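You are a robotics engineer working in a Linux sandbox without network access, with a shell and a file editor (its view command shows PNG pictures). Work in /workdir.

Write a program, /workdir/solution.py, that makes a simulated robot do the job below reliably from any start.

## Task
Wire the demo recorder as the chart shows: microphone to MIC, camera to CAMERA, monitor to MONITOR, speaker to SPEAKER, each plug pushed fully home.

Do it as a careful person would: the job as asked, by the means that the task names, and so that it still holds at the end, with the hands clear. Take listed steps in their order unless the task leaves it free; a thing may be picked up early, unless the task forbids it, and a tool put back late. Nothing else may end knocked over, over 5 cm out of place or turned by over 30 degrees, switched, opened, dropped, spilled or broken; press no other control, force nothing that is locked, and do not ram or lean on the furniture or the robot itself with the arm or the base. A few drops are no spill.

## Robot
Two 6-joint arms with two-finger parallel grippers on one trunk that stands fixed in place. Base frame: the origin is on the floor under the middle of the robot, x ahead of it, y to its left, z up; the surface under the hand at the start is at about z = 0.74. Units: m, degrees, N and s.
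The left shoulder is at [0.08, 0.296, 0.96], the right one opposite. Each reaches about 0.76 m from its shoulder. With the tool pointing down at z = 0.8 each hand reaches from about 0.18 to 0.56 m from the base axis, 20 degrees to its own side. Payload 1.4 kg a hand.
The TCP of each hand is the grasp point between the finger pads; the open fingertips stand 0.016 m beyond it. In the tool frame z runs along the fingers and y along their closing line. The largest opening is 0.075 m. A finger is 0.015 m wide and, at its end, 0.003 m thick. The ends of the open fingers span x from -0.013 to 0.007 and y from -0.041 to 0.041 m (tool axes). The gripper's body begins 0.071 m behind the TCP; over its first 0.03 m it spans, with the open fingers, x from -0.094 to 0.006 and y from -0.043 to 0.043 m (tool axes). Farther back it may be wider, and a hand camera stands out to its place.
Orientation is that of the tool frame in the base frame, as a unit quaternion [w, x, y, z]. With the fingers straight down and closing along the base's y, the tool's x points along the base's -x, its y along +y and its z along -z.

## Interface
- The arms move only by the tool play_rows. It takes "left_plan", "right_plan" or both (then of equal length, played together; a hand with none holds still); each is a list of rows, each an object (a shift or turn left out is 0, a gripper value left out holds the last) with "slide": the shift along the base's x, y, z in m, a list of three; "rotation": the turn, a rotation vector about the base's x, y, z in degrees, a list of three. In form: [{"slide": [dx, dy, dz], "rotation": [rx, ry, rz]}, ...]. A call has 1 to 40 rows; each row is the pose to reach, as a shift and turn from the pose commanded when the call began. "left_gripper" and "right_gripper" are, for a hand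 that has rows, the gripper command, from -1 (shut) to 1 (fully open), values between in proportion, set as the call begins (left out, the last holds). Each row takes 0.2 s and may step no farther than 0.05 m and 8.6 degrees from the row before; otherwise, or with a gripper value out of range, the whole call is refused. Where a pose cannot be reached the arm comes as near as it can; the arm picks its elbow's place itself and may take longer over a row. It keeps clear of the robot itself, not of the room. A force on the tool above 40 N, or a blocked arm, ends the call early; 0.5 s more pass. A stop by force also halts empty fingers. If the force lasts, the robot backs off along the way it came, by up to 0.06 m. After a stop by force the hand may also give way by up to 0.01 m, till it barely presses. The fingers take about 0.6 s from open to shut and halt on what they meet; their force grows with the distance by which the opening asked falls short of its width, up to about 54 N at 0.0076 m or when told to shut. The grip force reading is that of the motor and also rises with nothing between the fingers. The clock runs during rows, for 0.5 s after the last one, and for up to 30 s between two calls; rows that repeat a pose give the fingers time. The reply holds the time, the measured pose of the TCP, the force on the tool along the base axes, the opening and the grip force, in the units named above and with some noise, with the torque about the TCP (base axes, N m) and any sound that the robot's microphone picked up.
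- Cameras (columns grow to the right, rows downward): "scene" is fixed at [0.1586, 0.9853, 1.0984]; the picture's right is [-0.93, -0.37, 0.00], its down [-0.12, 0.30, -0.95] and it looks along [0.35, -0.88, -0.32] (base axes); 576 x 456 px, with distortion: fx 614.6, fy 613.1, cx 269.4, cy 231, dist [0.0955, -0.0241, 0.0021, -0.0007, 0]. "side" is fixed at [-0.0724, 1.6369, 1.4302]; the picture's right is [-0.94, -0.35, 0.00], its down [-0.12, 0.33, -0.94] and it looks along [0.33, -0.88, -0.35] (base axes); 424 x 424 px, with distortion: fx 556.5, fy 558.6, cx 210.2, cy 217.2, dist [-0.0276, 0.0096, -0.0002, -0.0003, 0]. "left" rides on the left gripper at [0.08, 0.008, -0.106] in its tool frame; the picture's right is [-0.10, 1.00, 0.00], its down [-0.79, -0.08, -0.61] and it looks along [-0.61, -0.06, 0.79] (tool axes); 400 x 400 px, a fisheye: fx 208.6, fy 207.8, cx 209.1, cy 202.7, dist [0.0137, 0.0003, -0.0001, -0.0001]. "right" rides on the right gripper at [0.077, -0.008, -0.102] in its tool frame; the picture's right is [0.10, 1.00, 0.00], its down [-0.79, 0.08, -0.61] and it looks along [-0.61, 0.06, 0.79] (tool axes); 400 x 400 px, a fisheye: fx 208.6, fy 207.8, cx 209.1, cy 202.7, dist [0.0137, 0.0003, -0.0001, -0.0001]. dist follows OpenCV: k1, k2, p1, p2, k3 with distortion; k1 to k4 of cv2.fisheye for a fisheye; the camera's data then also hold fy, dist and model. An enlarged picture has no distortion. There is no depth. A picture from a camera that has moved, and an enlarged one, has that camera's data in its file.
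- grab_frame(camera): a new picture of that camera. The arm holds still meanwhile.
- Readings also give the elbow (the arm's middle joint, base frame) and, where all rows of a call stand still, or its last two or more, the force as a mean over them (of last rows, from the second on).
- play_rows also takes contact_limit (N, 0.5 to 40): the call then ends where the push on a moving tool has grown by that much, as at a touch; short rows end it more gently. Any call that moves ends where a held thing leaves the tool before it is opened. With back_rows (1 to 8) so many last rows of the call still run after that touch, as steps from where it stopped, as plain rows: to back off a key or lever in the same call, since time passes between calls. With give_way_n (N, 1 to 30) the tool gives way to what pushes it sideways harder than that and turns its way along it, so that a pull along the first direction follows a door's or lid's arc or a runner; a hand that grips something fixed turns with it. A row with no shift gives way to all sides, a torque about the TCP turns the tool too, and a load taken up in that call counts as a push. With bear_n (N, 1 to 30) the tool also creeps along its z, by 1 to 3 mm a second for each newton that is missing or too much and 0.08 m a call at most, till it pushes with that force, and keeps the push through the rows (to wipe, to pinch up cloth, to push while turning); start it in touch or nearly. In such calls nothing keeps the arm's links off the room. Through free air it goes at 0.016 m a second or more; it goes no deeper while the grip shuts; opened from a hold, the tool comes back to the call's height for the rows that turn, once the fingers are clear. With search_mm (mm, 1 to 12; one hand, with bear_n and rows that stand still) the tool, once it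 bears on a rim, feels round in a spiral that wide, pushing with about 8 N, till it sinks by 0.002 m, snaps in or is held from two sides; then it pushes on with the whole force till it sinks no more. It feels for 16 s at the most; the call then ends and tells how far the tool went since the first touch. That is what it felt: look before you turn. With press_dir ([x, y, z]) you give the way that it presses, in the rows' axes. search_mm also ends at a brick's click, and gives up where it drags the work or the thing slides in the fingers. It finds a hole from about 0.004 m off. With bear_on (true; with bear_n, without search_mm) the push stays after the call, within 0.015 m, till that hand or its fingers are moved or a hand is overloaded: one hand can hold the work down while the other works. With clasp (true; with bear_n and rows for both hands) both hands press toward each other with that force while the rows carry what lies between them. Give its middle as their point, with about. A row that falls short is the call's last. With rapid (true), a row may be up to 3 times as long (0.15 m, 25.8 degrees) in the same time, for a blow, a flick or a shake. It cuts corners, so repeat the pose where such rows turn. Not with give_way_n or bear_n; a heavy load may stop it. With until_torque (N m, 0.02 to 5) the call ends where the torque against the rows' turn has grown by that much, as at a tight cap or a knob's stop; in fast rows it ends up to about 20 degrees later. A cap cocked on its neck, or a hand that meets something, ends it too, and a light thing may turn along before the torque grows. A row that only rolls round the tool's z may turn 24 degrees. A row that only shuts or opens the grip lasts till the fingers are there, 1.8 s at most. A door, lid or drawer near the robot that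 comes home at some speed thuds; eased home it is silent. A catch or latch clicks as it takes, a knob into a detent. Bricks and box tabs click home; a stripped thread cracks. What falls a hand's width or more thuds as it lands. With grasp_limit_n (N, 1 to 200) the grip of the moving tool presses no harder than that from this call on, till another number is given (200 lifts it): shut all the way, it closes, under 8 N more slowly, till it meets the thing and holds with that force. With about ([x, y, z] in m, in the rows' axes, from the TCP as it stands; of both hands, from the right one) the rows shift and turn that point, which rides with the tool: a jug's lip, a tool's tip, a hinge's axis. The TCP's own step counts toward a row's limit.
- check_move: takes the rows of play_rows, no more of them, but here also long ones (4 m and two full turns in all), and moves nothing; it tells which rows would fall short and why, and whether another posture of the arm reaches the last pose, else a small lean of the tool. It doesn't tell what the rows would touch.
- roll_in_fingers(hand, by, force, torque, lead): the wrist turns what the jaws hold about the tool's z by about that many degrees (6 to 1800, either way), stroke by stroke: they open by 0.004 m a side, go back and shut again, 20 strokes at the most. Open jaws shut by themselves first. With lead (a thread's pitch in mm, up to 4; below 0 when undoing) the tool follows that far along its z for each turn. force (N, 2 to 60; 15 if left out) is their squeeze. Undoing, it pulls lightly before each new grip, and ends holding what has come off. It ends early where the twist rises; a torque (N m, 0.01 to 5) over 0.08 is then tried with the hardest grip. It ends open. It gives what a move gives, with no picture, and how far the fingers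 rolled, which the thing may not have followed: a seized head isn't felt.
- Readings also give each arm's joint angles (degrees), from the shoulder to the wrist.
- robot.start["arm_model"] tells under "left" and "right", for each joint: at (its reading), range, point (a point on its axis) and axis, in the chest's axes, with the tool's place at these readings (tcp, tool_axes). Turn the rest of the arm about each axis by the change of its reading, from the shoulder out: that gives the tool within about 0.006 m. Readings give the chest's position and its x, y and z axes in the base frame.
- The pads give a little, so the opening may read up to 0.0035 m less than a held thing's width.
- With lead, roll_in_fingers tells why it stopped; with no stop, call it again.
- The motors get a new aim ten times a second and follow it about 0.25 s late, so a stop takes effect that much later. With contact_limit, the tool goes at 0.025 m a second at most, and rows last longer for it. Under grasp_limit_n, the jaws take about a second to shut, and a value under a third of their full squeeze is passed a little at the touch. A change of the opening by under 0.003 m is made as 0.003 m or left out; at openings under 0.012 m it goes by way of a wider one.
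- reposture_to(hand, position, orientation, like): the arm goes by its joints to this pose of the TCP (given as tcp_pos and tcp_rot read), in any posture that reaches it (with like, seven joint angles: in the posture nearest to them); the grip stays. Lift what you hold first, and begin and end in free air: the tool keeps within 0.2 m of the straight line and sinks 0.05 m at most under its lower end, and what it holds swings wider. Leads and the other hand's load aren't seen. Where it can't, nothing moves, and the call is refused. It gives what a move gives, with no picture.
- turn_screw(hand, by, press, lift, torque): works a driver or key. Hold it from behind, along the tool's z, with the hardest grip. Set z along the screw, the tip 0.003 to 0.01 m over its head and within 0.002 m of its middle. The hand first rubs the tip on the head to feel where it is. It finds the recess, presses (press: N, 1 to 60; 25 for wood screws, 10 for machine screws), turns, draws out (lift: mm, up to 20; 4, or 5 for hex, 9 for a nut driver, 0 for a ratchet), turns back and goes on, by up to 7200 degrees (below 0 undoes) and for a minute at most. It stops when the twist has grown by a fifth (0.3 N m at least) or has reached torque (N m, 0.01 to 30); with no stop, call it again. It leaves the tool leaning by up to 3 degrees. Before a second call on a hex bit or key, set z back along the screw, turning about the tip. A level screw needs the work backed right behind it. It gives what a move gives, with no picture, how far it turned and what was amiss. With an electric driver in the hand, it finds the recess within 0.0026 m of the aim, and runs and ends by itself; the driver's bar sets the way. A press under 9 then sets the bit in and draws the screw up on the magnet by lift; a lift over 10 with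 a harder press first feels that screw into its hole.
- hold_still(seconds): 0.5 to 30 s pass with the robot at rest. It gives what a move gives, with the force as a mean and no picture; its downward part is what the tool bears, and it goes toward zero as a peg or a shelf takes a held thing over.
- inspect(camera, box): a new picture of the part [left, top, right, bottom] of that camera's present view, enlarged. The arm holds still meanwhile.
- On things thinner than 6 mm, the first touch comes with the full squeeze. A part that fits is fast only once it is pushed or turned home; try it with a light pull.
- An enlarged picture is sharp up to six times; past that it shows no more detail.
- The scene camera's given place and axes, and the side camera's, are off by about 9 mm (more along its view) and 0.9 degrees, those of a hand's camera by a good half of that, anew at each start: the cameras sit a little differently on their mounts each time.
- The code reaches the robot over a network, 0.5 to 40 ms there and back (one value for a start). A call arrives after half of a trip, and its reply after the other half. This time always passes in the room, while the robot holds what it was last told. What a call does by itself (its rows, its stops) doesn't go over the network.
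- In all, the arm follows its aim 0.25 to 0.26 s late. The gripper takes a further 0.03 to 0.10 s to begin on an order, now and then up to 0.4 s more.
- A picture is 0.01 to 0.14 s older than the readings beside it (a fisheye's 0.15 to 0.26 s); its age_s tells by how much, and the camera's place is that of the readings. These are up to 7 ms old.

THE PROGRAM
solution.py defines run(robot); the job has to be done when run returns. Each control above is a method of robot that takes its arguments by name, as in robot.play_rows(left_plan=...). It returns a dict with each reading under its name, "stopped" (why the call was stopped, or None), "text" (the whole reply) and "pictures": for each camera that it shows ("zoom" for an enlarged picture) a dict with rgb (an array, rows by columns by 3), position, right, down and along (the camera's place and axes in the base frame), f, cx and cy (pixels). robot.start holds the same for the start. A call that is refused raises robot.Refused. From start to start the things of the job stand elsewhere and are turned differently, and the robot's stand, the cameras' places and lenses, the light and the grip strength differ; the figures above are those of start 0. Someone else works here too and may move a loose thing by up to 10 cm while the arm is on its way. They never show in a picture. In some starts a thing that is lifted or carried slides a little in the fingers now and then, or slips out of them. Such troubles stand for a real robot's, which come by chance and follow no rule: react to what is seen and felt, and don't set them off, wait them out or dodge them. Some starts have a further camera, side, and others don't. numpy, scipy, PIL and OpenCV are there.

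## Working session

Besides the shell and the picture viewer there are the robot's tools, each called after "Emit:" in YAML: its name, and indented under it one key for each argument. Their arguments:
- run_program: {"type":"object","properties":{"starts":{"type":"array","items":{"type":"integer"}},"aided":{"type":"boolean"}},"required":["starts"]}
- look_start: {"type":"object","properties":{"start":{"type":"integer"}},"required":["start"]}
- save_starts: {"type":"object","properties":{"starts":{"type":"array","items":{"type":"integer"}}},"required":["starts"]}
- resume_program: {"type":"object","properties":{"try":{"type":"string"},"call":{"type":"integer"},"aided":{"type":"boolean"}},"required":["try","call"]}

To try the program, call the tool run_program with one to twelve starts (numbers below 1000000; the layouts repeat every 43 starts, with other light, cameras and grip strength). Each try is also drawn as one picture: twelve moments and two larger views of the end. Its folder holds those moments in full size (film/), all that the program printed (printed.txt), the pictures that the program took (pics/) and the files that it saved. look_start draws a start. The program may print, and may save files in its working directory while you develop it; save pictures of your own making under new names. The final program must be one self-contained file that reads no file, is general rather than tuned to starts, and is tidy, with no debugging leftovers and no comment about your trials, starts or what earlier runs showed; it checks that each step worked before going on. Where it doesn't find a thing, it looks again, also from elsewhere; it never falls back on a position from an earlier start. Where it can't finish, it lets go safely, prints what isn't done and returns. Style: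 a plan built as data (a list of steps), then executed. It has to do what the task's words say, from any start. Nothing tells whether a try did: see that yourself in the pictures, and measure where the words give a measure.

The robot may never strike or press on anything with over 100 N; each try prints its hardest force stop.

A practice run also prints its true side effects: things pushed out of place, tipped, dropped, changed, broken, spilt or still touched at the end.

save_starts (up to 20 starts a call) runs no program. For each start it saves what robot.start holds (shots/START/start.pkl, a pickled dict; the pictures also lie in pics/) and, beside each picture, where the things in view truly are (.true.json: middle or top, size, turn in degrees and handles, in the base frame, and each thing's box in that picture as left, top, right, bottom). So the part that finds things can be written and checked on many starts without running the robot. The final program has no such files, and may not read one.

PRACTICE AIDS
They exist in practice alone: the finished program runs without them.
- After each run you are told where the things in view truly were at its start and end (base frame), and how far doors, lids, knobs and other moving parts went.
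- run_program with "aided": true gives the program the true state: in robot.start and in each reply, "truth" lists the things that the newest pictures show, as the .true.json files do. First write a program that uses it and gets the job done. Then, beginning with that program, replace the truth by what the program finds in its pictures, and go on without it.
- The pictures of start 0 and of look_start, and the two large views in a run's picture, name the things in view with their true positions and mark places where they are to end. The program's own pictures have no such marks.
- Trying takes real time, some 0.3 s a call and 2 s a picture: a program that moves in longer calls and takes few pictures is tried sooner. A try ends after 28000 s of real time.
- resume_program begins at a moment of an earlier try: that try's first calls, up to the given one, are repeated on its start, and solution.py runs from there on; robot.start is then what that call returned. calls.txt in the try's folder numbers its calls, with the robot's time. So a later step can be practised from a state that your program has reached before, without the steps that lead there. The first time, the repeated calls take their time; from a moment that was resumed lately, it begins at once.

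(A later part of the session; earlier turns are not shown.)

Emit:
run_program:
  starts: [4310,4315,4339,8625,8637,14,16,17,20,23,27,40]

```text
start 4310: the program ran to its end; ended at 85 s after 44 calls; force stops 0; side effects: none; picture: runs/030_start4310/film.png
truly, at the start (base frame, m): red microphone lead middle [0.179, 0.596, 0.744]; red microphone plug middle [0.102, 0.471, 0.747], turned 138.0 degrees; red microphone plug middle [0.294, 0.686, 0.747], turned -42.0 degrees; grey video lead middle [0.153, 0.69, 0.743]; grey video plug middle [0.115, 0.559, 0.746], turned 153.0 degrees; grey video plug middle [0.236, 0.797, 0.746], turned -27.0 degrees; black video lead middle [0.734, 0.09, 0.743]; black video plug middle [0.628, 0.004, 0.746], turned 140.0 degrees; black video plug middle [0.8, 0.208, 0.746], turned -40.0 degrees; green speaker lead middle [0.703, 0.133, 0.743]; green speaker plug middle [0.603, 0.037, 0.746], turned 145.0 degrees; green speaker plug middle [0.76, 0.259, 0.746], turned -35.0 degrees
truly, at the end (base frame, m): red microphone lead middle [0.179, 0.596, 0.744]; red microphone plug middle [0.102, 0.471, 0.747], turned 138.0 degrees; red microphone plug middle [0.294, 0.686, 0.747], turned -42.0 degrees; grey video lead middle [0.153, 0.69, 0.743]; grey video plug middle [0.115, 0.559, 0.746], turned 153.0 degrees; grey video plug middle [0.236, 0.797, 0.746], turned -27.0 degrees; black video lead middle [0.734, 0.09, 0.743]; black video plug middle [0.628, 0.004, 0.746], turned 140.0 degrees; black video plug middle [0.8, 0.208, 0.746], turned -40.0 degrees; green speaker lead middle [0.703, 0.133, 0.743]; green speaker plug middle [0.603, 0.037, 0.746], turned 145.0 degrees; green speaker plug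 middle [0.76, 0.259, 0.746], turned -35.0 degrees; wiring chart middle [0.545, 0.56, 0.873], turned -42.0 degrees
Not done: red plug in MIC: the left arm could not get its bearings
Not done: red plug in microphone: the lead's other plug is not in
Not done: grey plug in CAMERA: the devices were not found
Not done: grey plug in camera: the lead's other plug is not in
Not done: black plug in MONITOR: the right arm could not get its bearings
Not done: black plug in monitor: the lead's other plug is not in
Not done: green plug in SPEAKER: the right arm could not get its bearings
Not done: green plug in speaker: the lead's other plug is not in

start 4315: the program ran to its end; ended at 87 s after 39 calls; force stops 0; side effects: none; picture: runs/030_start4315/film.png
truly, at the start (base frame, m): red microphone lead middle [0.147, 0.609, 0.744]; red microphone plug middle [0.068, 0.486, 0.747], turned 137.0 degrees; red microphone plug middle [0.263, 0.698, 0.747], turned -43.0 degrees; grey video lead middle [0.064, 0.653, 0.743]; grey video plug middle [0.001, 0.533, 0.746], turned 142.0 degrees; grey video plug middle [0.167, 0.742, 0.746], turned -38.0 degrees; black video lead middle [0.69, 0.042, 0.744]; black video plug middle [0.593, -0.054, 0.746], turned 145.0 degrees; black video plug middle [0.745, 0.166, 0.746], turned -34.0 degrees; green speaker lead middle [0.739, 0.164, 0.743]; green speaker plug middle [0.661, 0.05, 0.746], turned 156.0 degrees; green speaker plug middle [0.771, 0.299, 0.746], turned -24.0 degrees
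truly, at the end (base frame, m): red microphone lead middle [0.147, 0.609, 0.744]; red microphone plug middle [0.068, 0.486, 0.747], turned 137.0 degrees; red microphone plug middle [0.263, 0.698, 0.747], turned -43.0 degrees; grey video lead middle [0.064, 0.653, 0.743]; grey video plug middle [0.001, 0.533, 0.746], turned 142.0 degrees; grey video plug middle [0.167, 0.742, 0.746], turned -38.0 degrees; black video lead middle [0.69, 0.042, 0.744]; black video plug middle [0.593, -0.054, 0.746], turned 145.0 degrees; black video plug middle [0.745, 0.166, 0.746], turned -34.0 degrees; green speaker lead middle [0.739, 0.164, 0.743]; green speaker plug middle [0.661, 0.05, 0.746], turned 156.0 degrees; green speaker plug middle [0.771, 0.299, 0.746], turned -24.0 degrees; wiring chart middle [0.604, 0.567, 0.873], turned -33.0 degrees
Not done: red plug in MIC: the left arm could not get its bearings
Not done: red plug in microphone: the lead's other plug is not in
Not done: grey plug in CAMERA: the left arm could not get its bearings
Not done: grey plug in camera: the lead's other plug is not in
Not done: black plug in MONITOR: the right arm could not get its bearings
Not done: black plug in monitor: the lead's other plug is not in
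Not done: green plug in SPEAKER: the devices were not found
Not done: green plug in speaker: the lead's other plug is not in

start 4339: the program ran to its end; ended at 67 s after 40 calls; force stops 0; side effects: none; picture: runs/030_start4339/film.png
truly, at the start (base frame, m): red microphone lead middle [0.244, 0.53, 0.767]; red microphone plug middle [0.125, 0.451, 0.747], turned 127.0 degrees; red microphone plug middle [0.355, 0.625, 0.747], turned -53.0 degrees; grey video lead middle [0.04, 0.695, 0.743]; grey video plug middle [-0.007, 0.568, 0.746], turned 149.0 degrees; grey video plug middle [0.131, 0.796, 0.746], turned -31.0 degrees; black video lead middle [0.681, 0.03, 0.743]; black video plug middle [0.577, -0.058, 0.746], turned 141.0 degrees; black video plug middle [0.745, 0.15, 0.746], turned -39.0 degrees; green speaker lead middle [0.651, 0.115, 0.743]; green speaker plug middle [0.523, 0.061, 0.746], turned 124.0 degrees; green speaker plug middle [0.75, 0.211, 0.746], turned -56.0 degrees; wiring chart middle [0.631, 0.502, 0.873], turned -47.0 degrees
truly, at the end (base frame, m): red microphone lead middle [0.244, 0.53, 0.767]; red microphone plug middle [0.125, 0.451, 0.747], turned 127.0 degrees; red microphone plug middle [0.355, 0.625, 0.747], turned -53.0 degrees; grey video lead middle [0.04, 0.695, 0.743]; grey video plug middle [-0.007, 0.568, 0.746], turned 149.0 degrees; grey video plug middle [0.131, 0.796, 0.746], turned -31.0 degrees; black video lead middle [0.681, 0.03, 0.743]; black video plug middle [0.577, -0.058, 0.746], turned 141.0 degrees; black video plug middle [0.745, 0.15, 0.746], turned -39.0 degrees; green speaker lead middle [0.651, 0.115, 0.743]; green speaker plug middle [0.523, 0.061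, 0.746], turned 124.0 degrees; green speaker plug middle [0.75, 0.211, 0.746], turned -56.0 degrees; wiring chart middle [0.631, 0.502, 0.873], turned -47.0 degrees
Not done: red plug in MIC: the left arm could not get its bearings
Not done: red plug in microphone: the lead's other plug is not in
Not done: grey plug in CAMERA: the left arm could not get its bearings
Not done: grey plug in camera: the lead's other plug is not in
Not done: black plug in MONITOR: the right arm could not get its bearings
Not done: black plug in monitor: the lead's other plug is not in
Not done: green plug in SPEAKER: the right arm could not get its bearings
Not done: green plug in speaker: the lead's other plug is not in

start 8625: the program ran to its end; ended at 1148 s after 737 calls; force stops 2, the hardest at 55 N; side effects: none; picture: runs/030_start8625/film.png
truly, at the start (base frame, m): red microphone lead middle [0.635, 0.415, 0.745]; red microphone plug middle [0.49, 0.417, 0.747], turned 80.0 degrees; red microphone plug middle [0.769, 0.361, 0.747], turned -101.0 degrees; grey video lead middle [0.612, 0.416, 0.744]; grey video plug middle [0.491, 0.35, 0.746], turned 110.0 degrees; grey video plug middle [0.746, 0.446, 0.747], turned -62.0 degrees; black video lead middle [0.599, -0.345, 0.743]; black video plug middle [0.474, -0.292, 0.746], turned 78.0 degrees; black video plug middle [0.735, -0.349, 0.746], turned -102.0 degrees; green speaker lead middle [0.522, -0.298, 0.748]; green speaker plug middle [0.387, -0.274, 0.746], turned 90.0 degrees; green speaker plug middle [0.659, -0.274, 0.746], turned -90.0 degrees
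truly, at the end (base frame, m): red microphone lead middle [0.414, 0.208, 0.755]; red microphone plug middle [0.494, 0.119, 0.78], turned -90.0 degrees; red microphone plug middle [0.443, 0.347, 0.748], turned -7.0 degrees; grey video lead middle [0.479, 0.176, 0.773]; grey video plug middle [0.484, 0.043, 0.757], turned 157.0 degrees; grey video plug middle [0.484, 0.313, 0.749], turned 18.0 degrees; black video lead middle [0.412, -0.059, 0.767]; black video plug middle [0.483, 0.007, 0.78], turned -89.0 degrees; black video plug middle [0.483, -0.131, 0.781], turned -90.0 degrees; green speaker lead middle [0.418, -0.135, 0.771]; green speaker plug middle [0.486, -0.049, 0.78], turned -89.0 degrees; green speaker plug middle [0.486, -0.225, 0.78], turned -90.0 degrees
Not done: red plug in microphone: something lies under the fingers
Not done: grey plug in CAMERA: no loose grey plug was found
Not done: grey plug in camera: the lead's other plug is not in

start 8637: the program ran to its end; ended at 880 s after 563 calls; force stops 0; side effects: none; picture: runs/030_start8637/film.png
truly, at the start (base frame, m): red microphone lead middle [0.591, 0.556, 0.744]; red microphone plug middle [0.446, 0.541, 0.747], turned 86.0 degrees; red microphone plug middle [0.731, 0.517, 0.747], turned -96.0 degrees; grey video lead middle [0.469, 0.523, 0.75]; grey video plug middle [0.362, 0.44, 0.746], turned 117.0 degrees; grey video plug middle [0.6, 0.561, 0.746], turned -63.0 degrees; black video lead middle [0.493, -0.321, 0.743]; black video plug middle [0.358, -0.329, 0.746], turned 104.0 degrees; black video plug middle [0.616, -0.263, 0.746], turned -76.0 degrees; green speaker lead middle [0.47, -0.258, 0.743]; green speaker plug middle [0.333, -0.247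, 0.746], turned 96.0 degrees; green speaker plug middle [0.603, -0.219, 0.746], turned -84.0 degrees
truly, at the end (base frame, m): red microphone lead middle [0.369, 0.302, 0.765]; red microphone plug middle [0.444, 0.219, 0.78], turned -90.0 degrees; red microphone plug middle [0.444, 0.39, 0.78], turned -89.0 degrees; grey video lead middle [0.24, 0.209, 0.734]; grey video plug middle [0.326, 0.183, 0.752], turned -99.0 degrees; grey video plug middle [0.249, 0.315, 0.75], turned -163.0 degrees; black video lead middle [0.361, 0.04, 0.765]; black video plug middle [0.433, 0.106, 0.78], turned -89.0 degrees; black video plug middle [0.433, -0.031, 0.78], turned -90.0 degrees; green speaker lead middle [0.369, -0.035, 0.768]; green speaker plug middle [0.436, 0.051, 0.78], turned -90.0 degrees; green speaker plug middle [0.436, -0.125, 0.78], turned -90.0 degrees
Not done: grey plug in CAMERA: the plug has slid in the fingers
Not done: grey plug in camera: the lead's other plug is not in

start 14: the program ran to its end; ended at 718 s after 481 calls; force stops 0; side effects: none; picture: runs/030_start14/film.png
truly, at the start (base frame, m): red microphone lead middle [0.474, 0.505, 0.744]; red microphone plug middle [0.345, 0.436, 0.747], turned 108.0 degrees; red microphone plug middle [0.618, 0.526, 0.747], turned -72.0 degrees; grey video lead middle [0.563, 0.46, 0.743]; grey video plug middle [0.43, 0.43, 0.746], turned 92.0 degrees; grey video plug middle [0.697, 0.437, 0.746], turned -88.0 degrees; black video lead middle [0.562, -0.39, 0.743]; black video plug middle [0.427, -0.407, 0.746], turned 108.0 degrees; black video plug middle [0.681, -0.325, 0.746], turned -72.0 degrees; green speaker lead middle [0.578, -0.286, 0.743]; green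 speaker plug middle [0.441, -0.265, 0.746], turned 92.0 degrees; green speaker plug middle [0.713, -0.257, 0.746], turned -88.0 degrees
truly, at the end (base frame, m): red microphone lead middle [0.368, 0.252, 0.765]; red microphone plug middle [0.444, 0.169, 0.78], turned -90.0 degrees; red microphone plug middle [0.443, 0.34, 0.78], turned -90.0 degrees; grey video lead middle [0.36, 0.18, 0.767]; grey video plug middle [0.433, 0.113, 0.78], turned -91.0 degrees; grey video plug middle [0.433, 0.251, 0.781], turned -90.0 degrees; black video lead middle [0.361, -0.009, 0.765]; black video plug middle [0.433, 0.056, 0.78], turned -89.0 degrees; black video plug middle [0.433, -0.081, 0.78], turned -91.0 degrees; green speaker lead middle [0.369, -0.085, 0.769]; green speaker plug middle [0.436, 0.001, 0.78], turned -89.0 degrees; green speaker plug middle [0.436, -0.175, 0.78], turned -90.0 degrees

start 16: the program ran to its end; ended at 693 s after 460 calls; force stops 0; side effects: none; picture: runs/030_start16/film.png
truly, at the start (base frame, m): red microphone lead middle [0.498, 0.364, 0.744]; red microphone plug middle [0.36, 0.315, 0.747], turned 99.0 degrees; red microphone plug middle [0.644, 0.362, 0.747], turned -81.0 degrees; grey video lead middle [0.533, 0.522, 0.743]; grey video plug middle [0.397, 0.527, 0.746], turned 77.0 degrees; grey video plug middle [0.658, 0.468, 0.746], turned -103.0 degrees; black video lead middle [0.628, -0.444, 0.743]; black video plug middle [0.493, -0.427, 0.746], turned 93.0 degrees; black video plug middle [0.76, -0.411, 0.746], turned -87.0 degrees; green speaker lead middle [0.621, -0.386, 0.743]; green speaker plug middle [0.486, -0.354, 0.746], turned 87.0 degrees; green speaker plug middle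 [0.758, -0.367, 0.746], turned -93.0 degrees
truly, at the end (base frame, m): red microphone lead middle [0.42, 0.203, 0.763]; red microphone plug middle [0.494, 0.119, 0.78], turned -90.0 degrees; red microphone plug middle [0.494, 0.29, 0.78], turned -90.0 degrees; grey video lead middle [0.411, 0.13, 0.765]; grey video plug middle [0.483, 0.063, 0.78], turned -91.0 degrees; grey video plug middle [0.483, 0.201, 0.78], turned -89.0 degrees; black video lead middle [0.411, -0.059, 0.765]; black video plug middle [0.483, 0.007, 0.78], turned -89.0 degrees; black video plug middle [0.483, -0.131, 0.78], turned -90.0 degrees; green speaker lead middle [0.419, -0.135, 0.768]; green speaker plug middle [0.486, -0.049, 0.78], turned -89.0 degrees; green speaker plug middle [0.486, -0.225, 0.78], turned -89.0 degrees

start 17: the program ran to its end; ended at 737 s after 490 calls; force stops 0; side effects: none; picture: runs/030_start17/film.png
truly, at the start (base frame, m): red microphone lead middle [0.504, 0.447, 0.744]; red microphone plug middle [0.358, 0.432, 0.747], turned 86.0 degrees; red microphone plug middle [0.646, 0.411, 0.747], turned -94.0 degrees; grey video lead middle [0.625, 0.54, 0.743]; grey video plug middle [0.49, 0.555, 0.746], turned 73.0 degrees; grey video plug middle [0.746, 0.477, 0.746], turned -107.0 degrees; black video lead middle [0.659, -0.366, 0.743]; black video plug middle [0.525, -0.387, 0.746], turned 110.0 degrees; black video plug middle [0.776, -0.297, 0.746], turned -70.0 degrees; green speaker lead middle [0.554, -0.259, 0.743]; green speaker plug middle [0.424, -0.212, 0.746], turned 81.0 degrees; green speaker plug middle [0.693, -0.256, 0.746], turned -99.0 degrees
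truly, at the end (base frame, m): red microphone lead middle [0.42, 0.252, 0.764]; red microphone plug middle [0.494, 0.169, 0.78], turned -90.0 degrees; red microphone plug middle [0.494, 0.34, 0.78], turned -90.0 degrees; grey video lead middle [0.411, 0.18, 0.766]; grey video plug middle [0.483, 0.113, 0.78], turned -91.0 degrees; grey video plug middle [0.483, 0.251, 0.78], turned -90.0 degrees; black video lead middle [0.411, -0.01, 0.766]; black video plug middle [0.483, 0.056, 0.78], turned -89.0 degrees; black video plug middle [0.483, -0.081, 0.78], turned -90.0 degrees; green speaker lead middle [0.419, -0.085, 0.768]; green speaker plug middle [0.486, 0.001, 0.78], turned -89.0 degrees; green speaker plug middle [0.486, -0.175, 0.78], turned -90.0 degrees

start 20: the program ran to its end; ended at 826 s after 538 calls; force stops 0; side effects: none; picture: runs/030_start20/film.png
truly, at the start (base frame, m): red microphone lead middle [0.488, 0.296, 0.744]; red microphone plug middle [0.363, 0.221, 0.747], turned 111.0 degrees; red microphone plug middle [0.632, 0.324, 0.747], turned -69.0 degrees; grey video lead middle [0.554, 0.38, 0.743]; grey video plug middle [0.435, 0.314, 0.746], turned 109.0 degrees; grey video plug middle [0.689, 0.398, 0.746], turned -71.0 degrees; black video lead middle [0.561, -0.494, 0.743]; black video plug middle [0.434, -0.444, 0.746], turned 79.0 degrees; black video plug middle [0.697, -0.494, 0.746], turned -101.0 degrees; green speaker lead middle [0.429, -0.353, 0.743]; green speaker plug middle [0.31, -0.282, 0.746], turned 70.0 degrees; green speaker plug middle [0.565, -0.377, 0.746], turned -110.0 degrees
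truly, at the end (base frame, m): red microphone lead middle [0.368, 0.151, 0.766]; red microphone plug middle [0.444, 0.069, 0.78], turned -90.0 degrees; red microphone plug middle [0.444, 0.24, 0.78], turned -90.0 degrees; grey video lead middle [0.336, 0.066, 0.754]; grey video plug middle [0.433, 0.013, 0.78], turned -91.0 degrees; grey video plug middle [0.337, 0.193, 0.746], turned -6.0 degrees; black video lead middle [0.364, -0.111, 0.762]; black video plug middle [0.433, -0.043, 0.78], turned -89.0 degrees; black video plug middle [0.433, -0.181, 0.781], turned -90.0 degrees; green speaker lead middle [0.37, -0.185, 0.766]; green speaker plug middle [0.436, -0.099, 0.78], turned -89.0 degrees; green speaker plug middle [0.436, -0.275, 0.78], turned -90.0 degrees
Not done: grey plug in camera: something lies under the fingers

start 23: the program ran to its end; ended at 1095 s after 596 calls; force stops 0; side effects: dr grey lead a on the floor; dr grey lead b on the floor; picture: runs/030_start23/film.png
truly, at the start (base frame, m): red microphone lead middle [0.643, 0.354, 0.744]; red microphone plug middle [0.5, 0.32, 0.747], turned 94.0 degrees; red microphone plug middle [0.788, 0.337, 0.747], turned -86.0 degrees; grey video lead middle [0.516, 0.376, 0.744]; grey video plug middle [0.385, 0.34, 0.746], turned 94.0 degrees; grey video plug middle [0.651, 0.361, 0.746], turned -86.0 degrees; black video lead middle [0.591, -0.55, 0.743]; black video plug middle [0.458, -0.526, 0.746], turned 90.0 degrees; black video plug middle [0.725, -0.524, 0.746], turned -90.0 degrees; green speaker lead middle [0.572, -0.374, 0.743]; green speaker plug middle [0.435, -0.387, 0.746], turned 106.0 degrees; green speaker plug middle [0.696, -0.312, 0.746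], turned -74.0 degrees
truly, at the end (base frame, m): red microphone lead middle [0.347, 0.015, 0.745]; red microphone plug middle [0.494, 0.019, 0.78], turned -90.0 degrees; red microphone plug middle [0.263, 0.019, 0.636], turned 73.0 degrees; grey video lead middle [0.356, -0.031, 0.006]; grey video plug middle [0.468, 0.049, 0.006], turned 138.0 degrees; grey video plug middle [0.272, -0.14, 0.006], turned -53.0 degrees; black video lead middle [0.411, -0.16, 0.765]; black video plug middle [0.483, -0.094, 0.78], turned -89.0 degrees; black video plug middle [0.483, -0.231, 0.78], turned -90.0 degrees; green speaker lead middle [0.419, -0.236, 0.768]; green speaker plug middle [0.486, -0.149, 0.78], turned -89.0 degrees; green speaker plug middle [0.486, -0.325, 0.781], turned -89.0 degrees
Not done: red plug in microphone: no loose red plug was found
Not done: grey plug in CAMERA: no loose grey plug was found
Not done: grey plug in camera: the lead's other plug is not in

start 27: the program ran to its end; ended at 735 s after 482 calls; force stops 0; side effects: none; picture: runs/030_start27/film.png
truly, at the start (base frame, m): red microphone lead middle [0.562, 0.409, 0.746]; red microphone plug middle [0.429, 0.354, 0.747], turned 102.0 degrees; red microphone plug middle [0.711, 0.413, 0.747], turned -78.0 degrees; grey video lead middle [0.649, 0.379, 0.743]; grey video plug middle [0.513, 0.385, 0.746], turned 76.0 degrees; grey video plug middle [0.773, 0.322, 0.746], turned -104.0 degrees; black video lead middle [0.487, -0.425, 0.743]; black video plug middle [0.359, -0.38, 0.746], turned 81.0 degrees; black video plug middle [0.623, -0.42, 0.746], turned -99.0 degrees; green speaker lead middle [0.53, -0.316, 0.743]; green speaker plug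 middle [0.417, -0.237, 0.746], turned 65.0 degrees; green speaker plug middle [0.664, -0.35, 0.746], turned -115.0 degrees
truly, at the end (base frame, m): red microphone lead middle [0.42, 0.198, 0.767]; red microphone plug middle [0.494, 0.119, 0.78], turned -90.0 degrees; red microphone plug middle [0.494, 0.29, 0.78], turned -90.0 degrees; grey video lead middle [0.41, 0.13, 0.768]; grey video plug middle [0.483, 0.063, 0.78], turned -91.0 degrees; grey video plug middle [0.483, 0.201, 0.781], turned -90.0 degrees; black video lead middle [0.411, -0.06, 0.765]; black video plug middle [0.483, 0.006, 0.78], turned -88.0 degrees; black video plug middle [0.483, -0.131, 0.781], turned -90.0 degrees; green speaker lead middle [0.419, -0.135, 0.768]; green speaker plug middle [0.486, -0.049, 0.78], turned -89.0 degrees; green speaker plug middle [0.486, -0.225, 0.78], turned -90.0 degrees

start 40: the program ran to its end; ended at 797 s after 546 calls; force stops 1, the hardest at 40 N; side effects: none; picture: runs/030_start40/film.png
truly, at the start (base frame, m): red microphone lead middle [0.51, 0.532, 0.744]; red microphone plug middle [0.374, 0.477, 0.747], turned 102.0 degrees; red microphone plug middle [0.656, 0.537, 0.747], turned -78.0 degrees; grey video lead middle [0.587, 0.55, 0.75]; grey video plug middle [0.453, 0.573, 0.746], turned 70.0 degrees; grey video plug middle [0.704, 0.482, 0.746], turned -110.0 degrees; black video lead middle [0.565, -0.325, 0.743]; black video plug middle [0.429, -0.331, 0.746], turned 103.0 degrees; black video plug middle [0.689, -0.27, 0.746], turned -77.0 degrees; green speaker lead middle [0.573, -0.226, 0.743]; green speaker plug middle [0.437, -0.201, 0.746], turned 90.0 degrees; green speaker plug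 middle [0.709, -0.199, 0.746], turned -90.0 degrees; mixing palette middle [0.654, -0.671, 0.929], turned -89.0 degrees
truly, at the end (base frame, m): red microphone lead middle [0.369, 0.302, 0.765]; red microphone plug middle [0.444, 0.219, 0.78], turned -90.0 degrees; red microphone plug middle [0.444, 0.39, 0.78], turned -90.0 degrees; grey video lead middle [0.358, 0.229, 0.776]; grey video plug middle [0.433, 0.163, 0.78], turned -91.0 degrees; grey video plug middle [0.433, 0.301, 0.781], turned -90.0 degrees; black video lead middle [0.361, 0.041, 0.765]; black video plug middle [0.433, 0.106, 0.78], turned -89.0 degrees; black video plug middle [0.433, -0.031, 0.78], turned -91.0 degrees; green speaker lead middle [0.369, -0.035, 0.768]; green speaker plug middle [0.436, 0.051, 0.78], turned -89.0 degrees; green speaker plug middle [0.436, -0.125, 0.78], turned -90.0 degrees
```

```bash
cd /workdir; wc -l src/*; cat src/a_geometry.py src/b_panels.py
```

```text
  203 src/a_geometry.py
  152 src/b_panels.py
  350 src/c_arm.py
  163 src/d_plugs.py
  518 src/e_job.py
   14 src/z_run.py
 1400 total
"""Wires the demo recorder: four leads, eight plugs, each pushed home by the nearer arm.

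All planning is done in the row frame: its origin lies on the bench under the middle of the recorder's
panel, x points into the devices, y to the left and z up. Lengths are in metres, headings in degrees.
Each arm learns where it truly is in that frame from the lettering on the panels.
"""
import functools
import itertools
from collections import namedtuple
from contextlib import suppress

import cv2
import numpy as np
from PIL import Image, ImageDraw, ImageFont
from scipy.spatial.transform import Rotation

BENCH_HEIGHT = 0.74
SOCKET_HEIGHT = 0.04
BENCH_EDGE, BENCH_SIDE = -0.205, 0.6
# Boxes round the devices: their cases, the microphone, camera, monitor and speaker on them, and the chart behind.
FIXTURES = [((0, 0.125), (-0.298, 0.293), (0, 0.069)), ((0.068, 0.12), (0.238, 0.272), (0, 0.26)),
            ((0.052, 0.145), (0.14, 0.192), (0, 0.18)), ((0.055, 0.125), (-0.295, -0.115), (0, 0.15)),
            ((0.15, 0.35), (-0.25, 0.25), (0, 0.28))]
DEG = np.pi / 180


class Trouble(Exception):
    """A step did not work out."""


class Missed(Trouble):
    """The plug is still well held, but has not found its socket."""


# ---------------------------------------------------------------- geometry

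def pose(position=(0, 0, 0), turn=(0, 0, 0)):
    """Rigid transform from a position and a rotation vector or matrix."""
    result = np.eye(4)
    turn = np.asarray(turn, float)
    result[:3, :3] = turn if turn.ndim == 2 else cv2.Rodrigues(turn)[0]
    result[:3, 3] = position
    return result


def inverse(frame):
    return pose(-frame[:3, 3] @ frame[:3, :3], frame[:3, :3].T)


def apply(frame, points):
    return np.asarray(points) @ frame[:3, :3].T + frame[:3, 3]


def gap(goal, now):
    """Shift and rotation vector that lead from one pose to another, in their common axes."""
    return np.r_[goal[:3, 3] - now[:3, 3], Rotation.from_matrix(goal[:3, :3] @ now[:3, :3].T).as_rotvec()]


def level(x, y, z, heading):
    return pose((x, y, z), (0, 0, heading * DEG))


def heading_of(frame):
    return np.arctan2(frame[1, 0], frame[0, 0]) / DEG


def wrap(degrees):
    return (degrees + 180) % 360 - 180


def unit(vectors):
    return vectors / np.linalg.norm(vectors, axis=-1, keepdims=True)


def corners(xs, ys, zs):
    return np.array([(x, y, z) for x in xs for y in ys for z in zs], float)


def distance_to(boxes, points):
    """Least distance from the points to the boxes, below zero inside one."""
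    boxes = np.asarray(boxes)
    outside = np.maximum(boxes[..., 0] - points[:, None], points[:, None] - boxes[..., 1])
    return (np.linalg.norm(np.maximum(outside, 0), axis=2) + np.minimum(outside.max(2), 0)).min()


def fit(residual, prior, covariance, start=None, outlier=3.0, rounds=8):
    """Robust Gauss-Newton fit of whitened residuals under a Gaussian prior: estimate and its covariance."""
    root = np.linalg.cholesky(covariance)
    now = np.zeros(len(prior)) if start is None else np.linalg.solve(root, start - prior)
    for turn in range(rounds):
        error = residual(prior + root @ now)
        slope = np.array([residual(prior + root @ now + 1e-3 * column) - error for column in root.T]).T / 1e-3
        weight = 1 / (1 + (error / max(outlier, 2.5 * np.median(np.abs(error)))) ** 2)
        normal = slope.T @ (weight[:, None] * slope) + np.eye(len(prior))
        step = np.linalg.solve(normal, slope.T @ (weight * error) + now)
        now -= step
        if step @ normal @ step < 0.02:
            break
    return prior + root @ now, root @ np.linalg.inv(normal) @ root.T


class View:
    """A picture with its lens; `read` is the camera's pose as reported, `frame` the best known one."""

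    def __init__(self, picture):
        self.rgb = np.asarray(picture["rgb"], np.float32)
        left, _, right = np.linalg.svd(np.array([picture["right"], picture["down"], picture["along"]], float).T)
        self.read = self.frame = pose(picture["position"], left @ right)
        self.focal = np.array([picture["f"], picture.get("fy", picture["f"])])
        self.centre = np.array([picture["cx"], picture["cy"]]) - 0.5
        self.size = np.array(self.rgb.shape[1::-1])
        self.model = picture.get("model")
        self.dist = picture.get("dist")

    def local(self, points):
        return (np.asarray(points) - self.frame[:3, 3]) @ self.frame[:3, :3]

    def pixels(self, local):
        k = self.dist
        if self.model == "fisheye":
            radius = np.hypot(local[..., 0], local[..., 1]) + 1e-12
            angle = np.arctan2(radius, local[..., 2])
            bent = angle * np.polyval([k[3], k[2], k[1], k[0], 1], np.minimum(angle, 1.6) ** 2)
            flat = local[..., :2] * (bent / radius)[..., None]
        else:
            flat = local[..., :2] / np.maximum(local[..., 2:], 1e-4)
            if self.model:
                flat = flat * np.polyval([k[4], k[1], k[0], 1], np.minimum((flat ** 2).sum(-1), 1))[..., None]
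        return flat * self.focal + self.centre

    def project(self, points):
        return self.pixels(self.local(points))

    def sees(self, points, margin=3):
        pixels = self.project(points)
        inside = ((pixels > margin) & (pixels < self.size - 1 - margin)).all(-1)
        if self.model == "fisheye":
            inside &= np.linalg.norm(pixels - self.size / 2, axis=-1) < 0.52 * self.size[0]
        return inside

    def sample(self, points, image=None):
        pixels = np.float32(self.project(points))
        return cv2.remap(self.rgb if image is None else image, pixels[..., 0], pixels[..., 1], cv2.INTER_LINEAR)

    def cover(self, solids):
        """Mask of the pixels that these convex solids (arrays of corner points) cover."""
        mask = np.zeros(self.rgb.shape[:2], np.uint8)
        for solid in solids:
            local = self.local(solid)
            if self.model != "fisheye":
                local = local[local[:, 2] > 0.005]
            if len(local) > 2:
                outline = cv2.convexHull(np.int32(np.clip(self.pixels(local), -3000, 3000) * 8))
                cv2.fillConvexPoly(mask, outline, 1, shift=3)
        return mask > 0


class Chain:
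    """Kinematics of one arm as its motors see it; joint angles in radians."""

    def __init__(self, model, chest):
        self.used = [k for k, axis in enumerate(model["axis"]) if np.any(axis)]
        self.rest = np.array(model["at"])[self.used] * DEG
        self.limits = np.array(model["range"])[self.used] * DEG
        self.points = apply(chest, model["point"])[self.used]
        self.axes = unit(np.array(model["axis"])[self.used]) @ chest[:3, :3].T
        left, _, right = np.linalg.svd(np.array(model["tool_axes"]).T)
        self.tool = chest @ pose(model["tcp"], left @ right)

    def forward(self, joints):
        """Pose of the tool, and a point on each joint's axis with its direction."""
        frame, points, axes = np.eye(4), [], []
        for point, axis, angle in zip(self.points, self.axes, joints - self.rest):
            points.append(frame[:3, :3] @ point + frame[:3, 3])
            axes.append(frame[:3, :3] @ axis)
            turn = cv2.Rodrigues(axis * angle)[0]
            frame = frame @ pose(point - turn @ point, turn)
        return frame @ self.tool, np.array(points), np.array(axes)

    def solve(self, goal, joints):
        """Joint angles nearest to the goal, and by how much (m) they miss it."""
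        for _ in range(40):
            tool, points, axes = self.forward(joints)
            error = gap(goal, tool) * [1, 1, 1, 0.2, 0.2, 0.2]
            if np.linalg.norm(error) < 2e-5:
                break
            slope = np.vstack([np.cross(axes, tool[:3, 3] - points).T, 0.2 * axes.T])
            step = np.linalg.solve(slope.T @ slope + (2e-5 + error @ error) * np.eye(6), slope.T @ error)
            moved = np.clip(joints + step / max(1, np.abs(step).max() / 0.4), *self.limits.T)
            if np.abs(moved - joints).max() < 2e-5:
                break
            joints = moved
        return joints, np.linalg.norm(error)

    def load(self, joints):
        """Rough torque of gravity on each joint."""
        tool, points, axes = self.forward(joints)
        masses = ((1, points[1:3].mean(0), 1.2), (2, points[2:4].mean(0), 1.0), (3, points[4], 0.4),
                  (4, points[5], 0.35), (5, apply(tool, (-0.035, 0, -0.1)), 0.7))
        torque = np.zeros(6)
        for last, place, mass in masses:
            torque[:last + 1] += 9.81 * mass * np.cross(place - points, axes)[:last + 1, 2]
        return torque


# ---------------------------------------------------------------- the devices and their panels

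# Letter metrics in thousandths of an em: advance, left and right edge of the ink.
GLYPHS = dict(A=(722, 25, 699), C=(722, 41, 692), D=(722, 67, 680), E=(667, 67, 628), H=(722, 67, 655),
              I=(278, 67, 211), K=(722, 67, 714), M=(833, 67, 766), N=(722, 67, 655), O=(778, 41, 736),
              P=(667, 67, 633), R=(722, 67, 703), S=(667, 29, 627), T=(611, 11, 599), U=(722, 60, 661))
# Lettering, in mm: text, y and z of its middle, em size.
UPPER, LOWER = 57.85, 13.65
WORDS = (("OUT", 255.3, UPPER, 11.8), ("MICROPHONE", 255.1, LOWER, 8.7), ("OUT", 166.3, UPPER, 11.8),
         ("CAMERA", 166.3, LOWER, 12.3), ("MIC", 84.3, UPPER, 11.7), ("CAMERA", 28.4, UPPER, 10.65),
         ("MONITOR", -27.6, UPPER, 9.93), ("SPEAKER", -83.5, UPPER, 9.66), ("RECORDER", 0.45, LOWER, 10.48),
         ("IN", -165.4, UPPER, 12), ("MONITOR", -165.5, LOWER, 12.24), ("IN", -259.4, UPPER, 12),
         ("SPEAKER", -259.3, LOWER, 12.27))
# Sockets, in mm: y of the middle, width and height (equal for a round one).
SOCKETS = {"microphone": (255, 7.4, 7.4), "camera": (166, 15.2, 5.6), "MIC": (84, 7.4, 7.4),
           "CAMERA": (28, 15.2, 5.6), "MONITOR": (-28, 15.2, 5.6), "SPEAKER": (-84, 4.5, 4.5),
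           "monitor": (-166, 15.2, 5.6), "speaker": (-260, 4.5, 4.5)}
INK_STEP, INK_LEFT, INK_TOP = 0.0002, 0.32, 0.07

Sighting = namedtuple("Sighting", "point ray spread")


def draw_panels():
    """The ink on the panels as one picture, and the landmarks in it (y, z, width, height)."""
    font, marks = ImageFont.load_default(200), []
    ink = np.zeros((700, 6400), np.float32)
    for text, y, z, em in WORDS:
        y = begin = y + sum(GLYPHS[letter][0] for letter in text) * em / 2000
        top, bottom = round(700 - 10 * z - 3.45 * em), round(700 - 10 * z + 3.45 * em)
        for letter in text:
            glyph = Image.new("L", (300, 300))
            ImageDraw.Draw(glyph).text((30, 10), letter, 255, font, stroke_width=6)
            advance, first, last = np.array(GLYPHS[letter]) * em / 1000
            left, right = round(3200 - 10 * (y - first)), round(3200 - 10 * (y - last))
            ink[top:bottom, left:right] = cv2.resize(np.float32(glyph.crop(glyph.getbbox())) / 255,
                                                     (right - left, bottom - top), interpolation=cv2.INTER_AREA)
            y -= advance
        cuts = np.linspace(begin + 1.2, y - 1.2, max(1, round((begin - y) / 22)) + 1)
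        marks += [((a + b) / 2, z, a - b, 0.69 * em + 3.4) for a, b in zip(cuts, cuts[1:])]
    up, across = np.ogrid[69.95:0:-0.1, 319.95:-320:-0.1]
    up = up - SOCKET_HEIGHT * 1000
    for y, width, height in SOCKETS.values():
        ink[np.hypot(across - y, up) < width / 2 if width == height
            else (abs(across - y) < width / 2) & (abs(up) < height / 2)] = 1
        marks.append((y, SOCKET_HEIGHT * 1000, width + 8, height + 8))
    return cv2.resize(ink, None, fx=0.5, fy=0.5, interpolation=cv2.INTER_AREA), np.array(marks) / 1000


INK, MARKS = draw_panels()


@functools.lru_cache(None)
def mark_picture(index, step, blur_y, blur_z):
    y, z, width, height = MARKS[index]
    column, row = (INK_LEFT - y) / INK_STEP - 0.5, (INK_TOP - z) / INK_STEP - 0.5
    first = int(column) - 150
    soft = cv2.GaussianBlur(INK[:, first:first + 300], (0, 0), sigmaX=blur_y, sigmaY=blur_z)
    wide, high = int(width / 2 / step), int(height / 2 / step)
    rows, columns = np.mgrid[-high:high + 1, -wide:wide + 1] * step / INK_STEP
    return -cv2.remap(soft, np.float32(columns + column - first), np.float32(rows + row), cv2.INTER_LINEAR)


def match_marks(view, radius, hidden):
    """For each landmark in view: its place, the pixel's size there, and a map of how well it fits nearby."""
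    grey = view.rgb.mean(2)
    for index, (y, z, _, _) in enumerate(MARKS):
        point = np.array([0, y, z])
        if view.frame[0, 3] > -0.02 or not view.sees(point, 6):
            continue
        pixels = view.project(point + [[0, 0, 0], [0, 0.001, 0], [0, 0, 0.001]])
        grain = 0.001 / np.linalg.norm(pixels[1:] - pixels[0], axis=1)
        if grain.max() > 0.0035 or hidden[int(pixels[0, 1]), int(pixels[0, 0])]:
            continue
        step = INK_STEP if grain.min() < 0.0004 and radius < 0.005 else 0.0005
        wanted = mark_picture(index, step, *np.maximum(1, np.round(0.8 * grain / INK_STEP)))
        high, wide = np.array(wanted.shape) // 2 + int(radius / step)
        down, right = np.mgrid[-high:high + 1, -wide:wide + 1] * step
        seen = view.sample(point - np.dstack([0 * down, right, down]), grey)
        yield point, grain.min(), step, cv2.matchTemplate(seen, wanted, cv2.TM_CCOEFF_NORMED)


def best_shift(scores, step):
    """Height and place (as a shift on the panel) of a score map's peak; no height if it lies on the rim."""
    row, column = np.unravel_index(scores.argmax(), scores.shape)
    middle = len(scores) // 2
    if max(abs(row - middle), abs(column - middle)) == middle:
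        return 0, np.zeros(3)
    fine = [(a - c) / (2 * (a - 2 * b + c) - 1e-9)
            for a, b, c in (scores[row, column - 1:column + 2], scores[row - 1:row + 2, column])]
    return scores[row, column], -step * np.array([0, column - middle + fine[0], row - middle + fine[1]])


def sight_marks(view, radius, hidden):
    found = []
    for point, grain, step, scores in match_marks(view, radius, hidden):
        score, shift = best_shift(scores, step)
        if score > 0.74:
            local = view.local(point + shift)
            found.append(Sighting(point, unit(local), np.hypot(0.00012, 0.17 * grain) / np.linalg.norm(local)))
    return found


def common_shift(view, radius, hidden):
    """The shift on the panel that most landmarks agree on, with the strength of that agreement."""
    votes = np.zeros((2 * int(radius / 0.0005) + 1,) * 2, np.float32)
    for point, _, step, scores in match_marks(view, radius, hidden):
        aside = abs(point[1] - view.frame[1, 3])
        slack = 2 * int((0.001 + 0.05 * aside) / step) + 1
        votes += cv2.dilate(np.clip(scores - 0.45, 0, 1) ** 2, np.ones((slack, slack))) / (1 + (aside / 0.15) ** 2)
    return best_shift(cv2.GaussianBlur(votes, (0, 0), 1.5), 0.0005)


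def sighting_errors(camera, sightings):
    points, rays, spreads = (np.array(part) for part in zip(*sightings))
    return (unit(apply(inverse(camera), points)) - rays) / spreads[:, None]


def guess_rows(views):
    """Likely poses of the row frame in the base frame, best first, from the recorder's blue top and red key."""
    step, half = 0.005, 36
    x, y = np.mgrid[-0.15:0.85:step, -0.8:0.8:step]
    plane = np.dstack([x, y, np.full_like(x, BENCH_HEIGHT + 0.069)])
    layers = []
    for view in views:
        red, green, blue = np.log(cv2.GaussianBlur(view.rgb, (0, 0), 0.8) + 12).transpose(2, 0, 1)
        shown = view.sees(plane)
        layers.append([shown * view.sample(plane, np.float32(np.clip(tint, 0, 1)))
                       for tint in ((blue - red - 0.15) / 0.25, (red - np.maximum(green, blue) - 0.45) / 0.3)])
    offsets = np.dstack(np.mgrid[-half:half + 1, -half:half + 1] * step)
    guesses = []
    for heading in range(-75, 76, 3):
        ahead, aside = (offsets @ level(0, 0, 0, heading)[:2, :2] - (0.055, 0)).transpose(2, 0, 1)
        top = (abs(ahead) < 0.055) & (abs(aside) < 0.115)
        rim = (abs(ahead) < 0.085) & (abs(aside) < 0.15) & ~top
        key = np.uint8((abs(ahead) < 0.015) & (abs(aside + 0.06) < 0.015))
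        shape = np.float32(top / top.sum() - rim / rim.sum())
        score = sum(cv2.dilate(np.float32(np.maximum(0, cv2.filter2D(np.float32(blue), -1, shape))
                                          * (1 + cv2.dilate(np.float32(red), key).clip(0))), np.ones((3, 3)))
                    for blue, red in layers)
        score = cv2.GaussianBlur(score, (0, 0), 1.5)
        facing = x * np.cos(heading * DEG) + y * np.sin(heading * DEG)
        score *= (facing > 0.3) & (np.hypot(x, y) < 0.62)
        best = np.unravel_index(score.argmax(), score.shape)
        guesses.append((score[best], x[best], y[best], heading))
    rows = []
    for score, *place, heading in sorted(guesses, reverse=True):
        row = level(*place, BENCH_HEIGHT, heading)
        if score > 0.15 and all(np.linalg.norm(gap(row, other) * [1, 1, 1, 0, 0, 0.2]) > 0.04 for other in rows):
            rows.append(row)
    return rows[:4]
```

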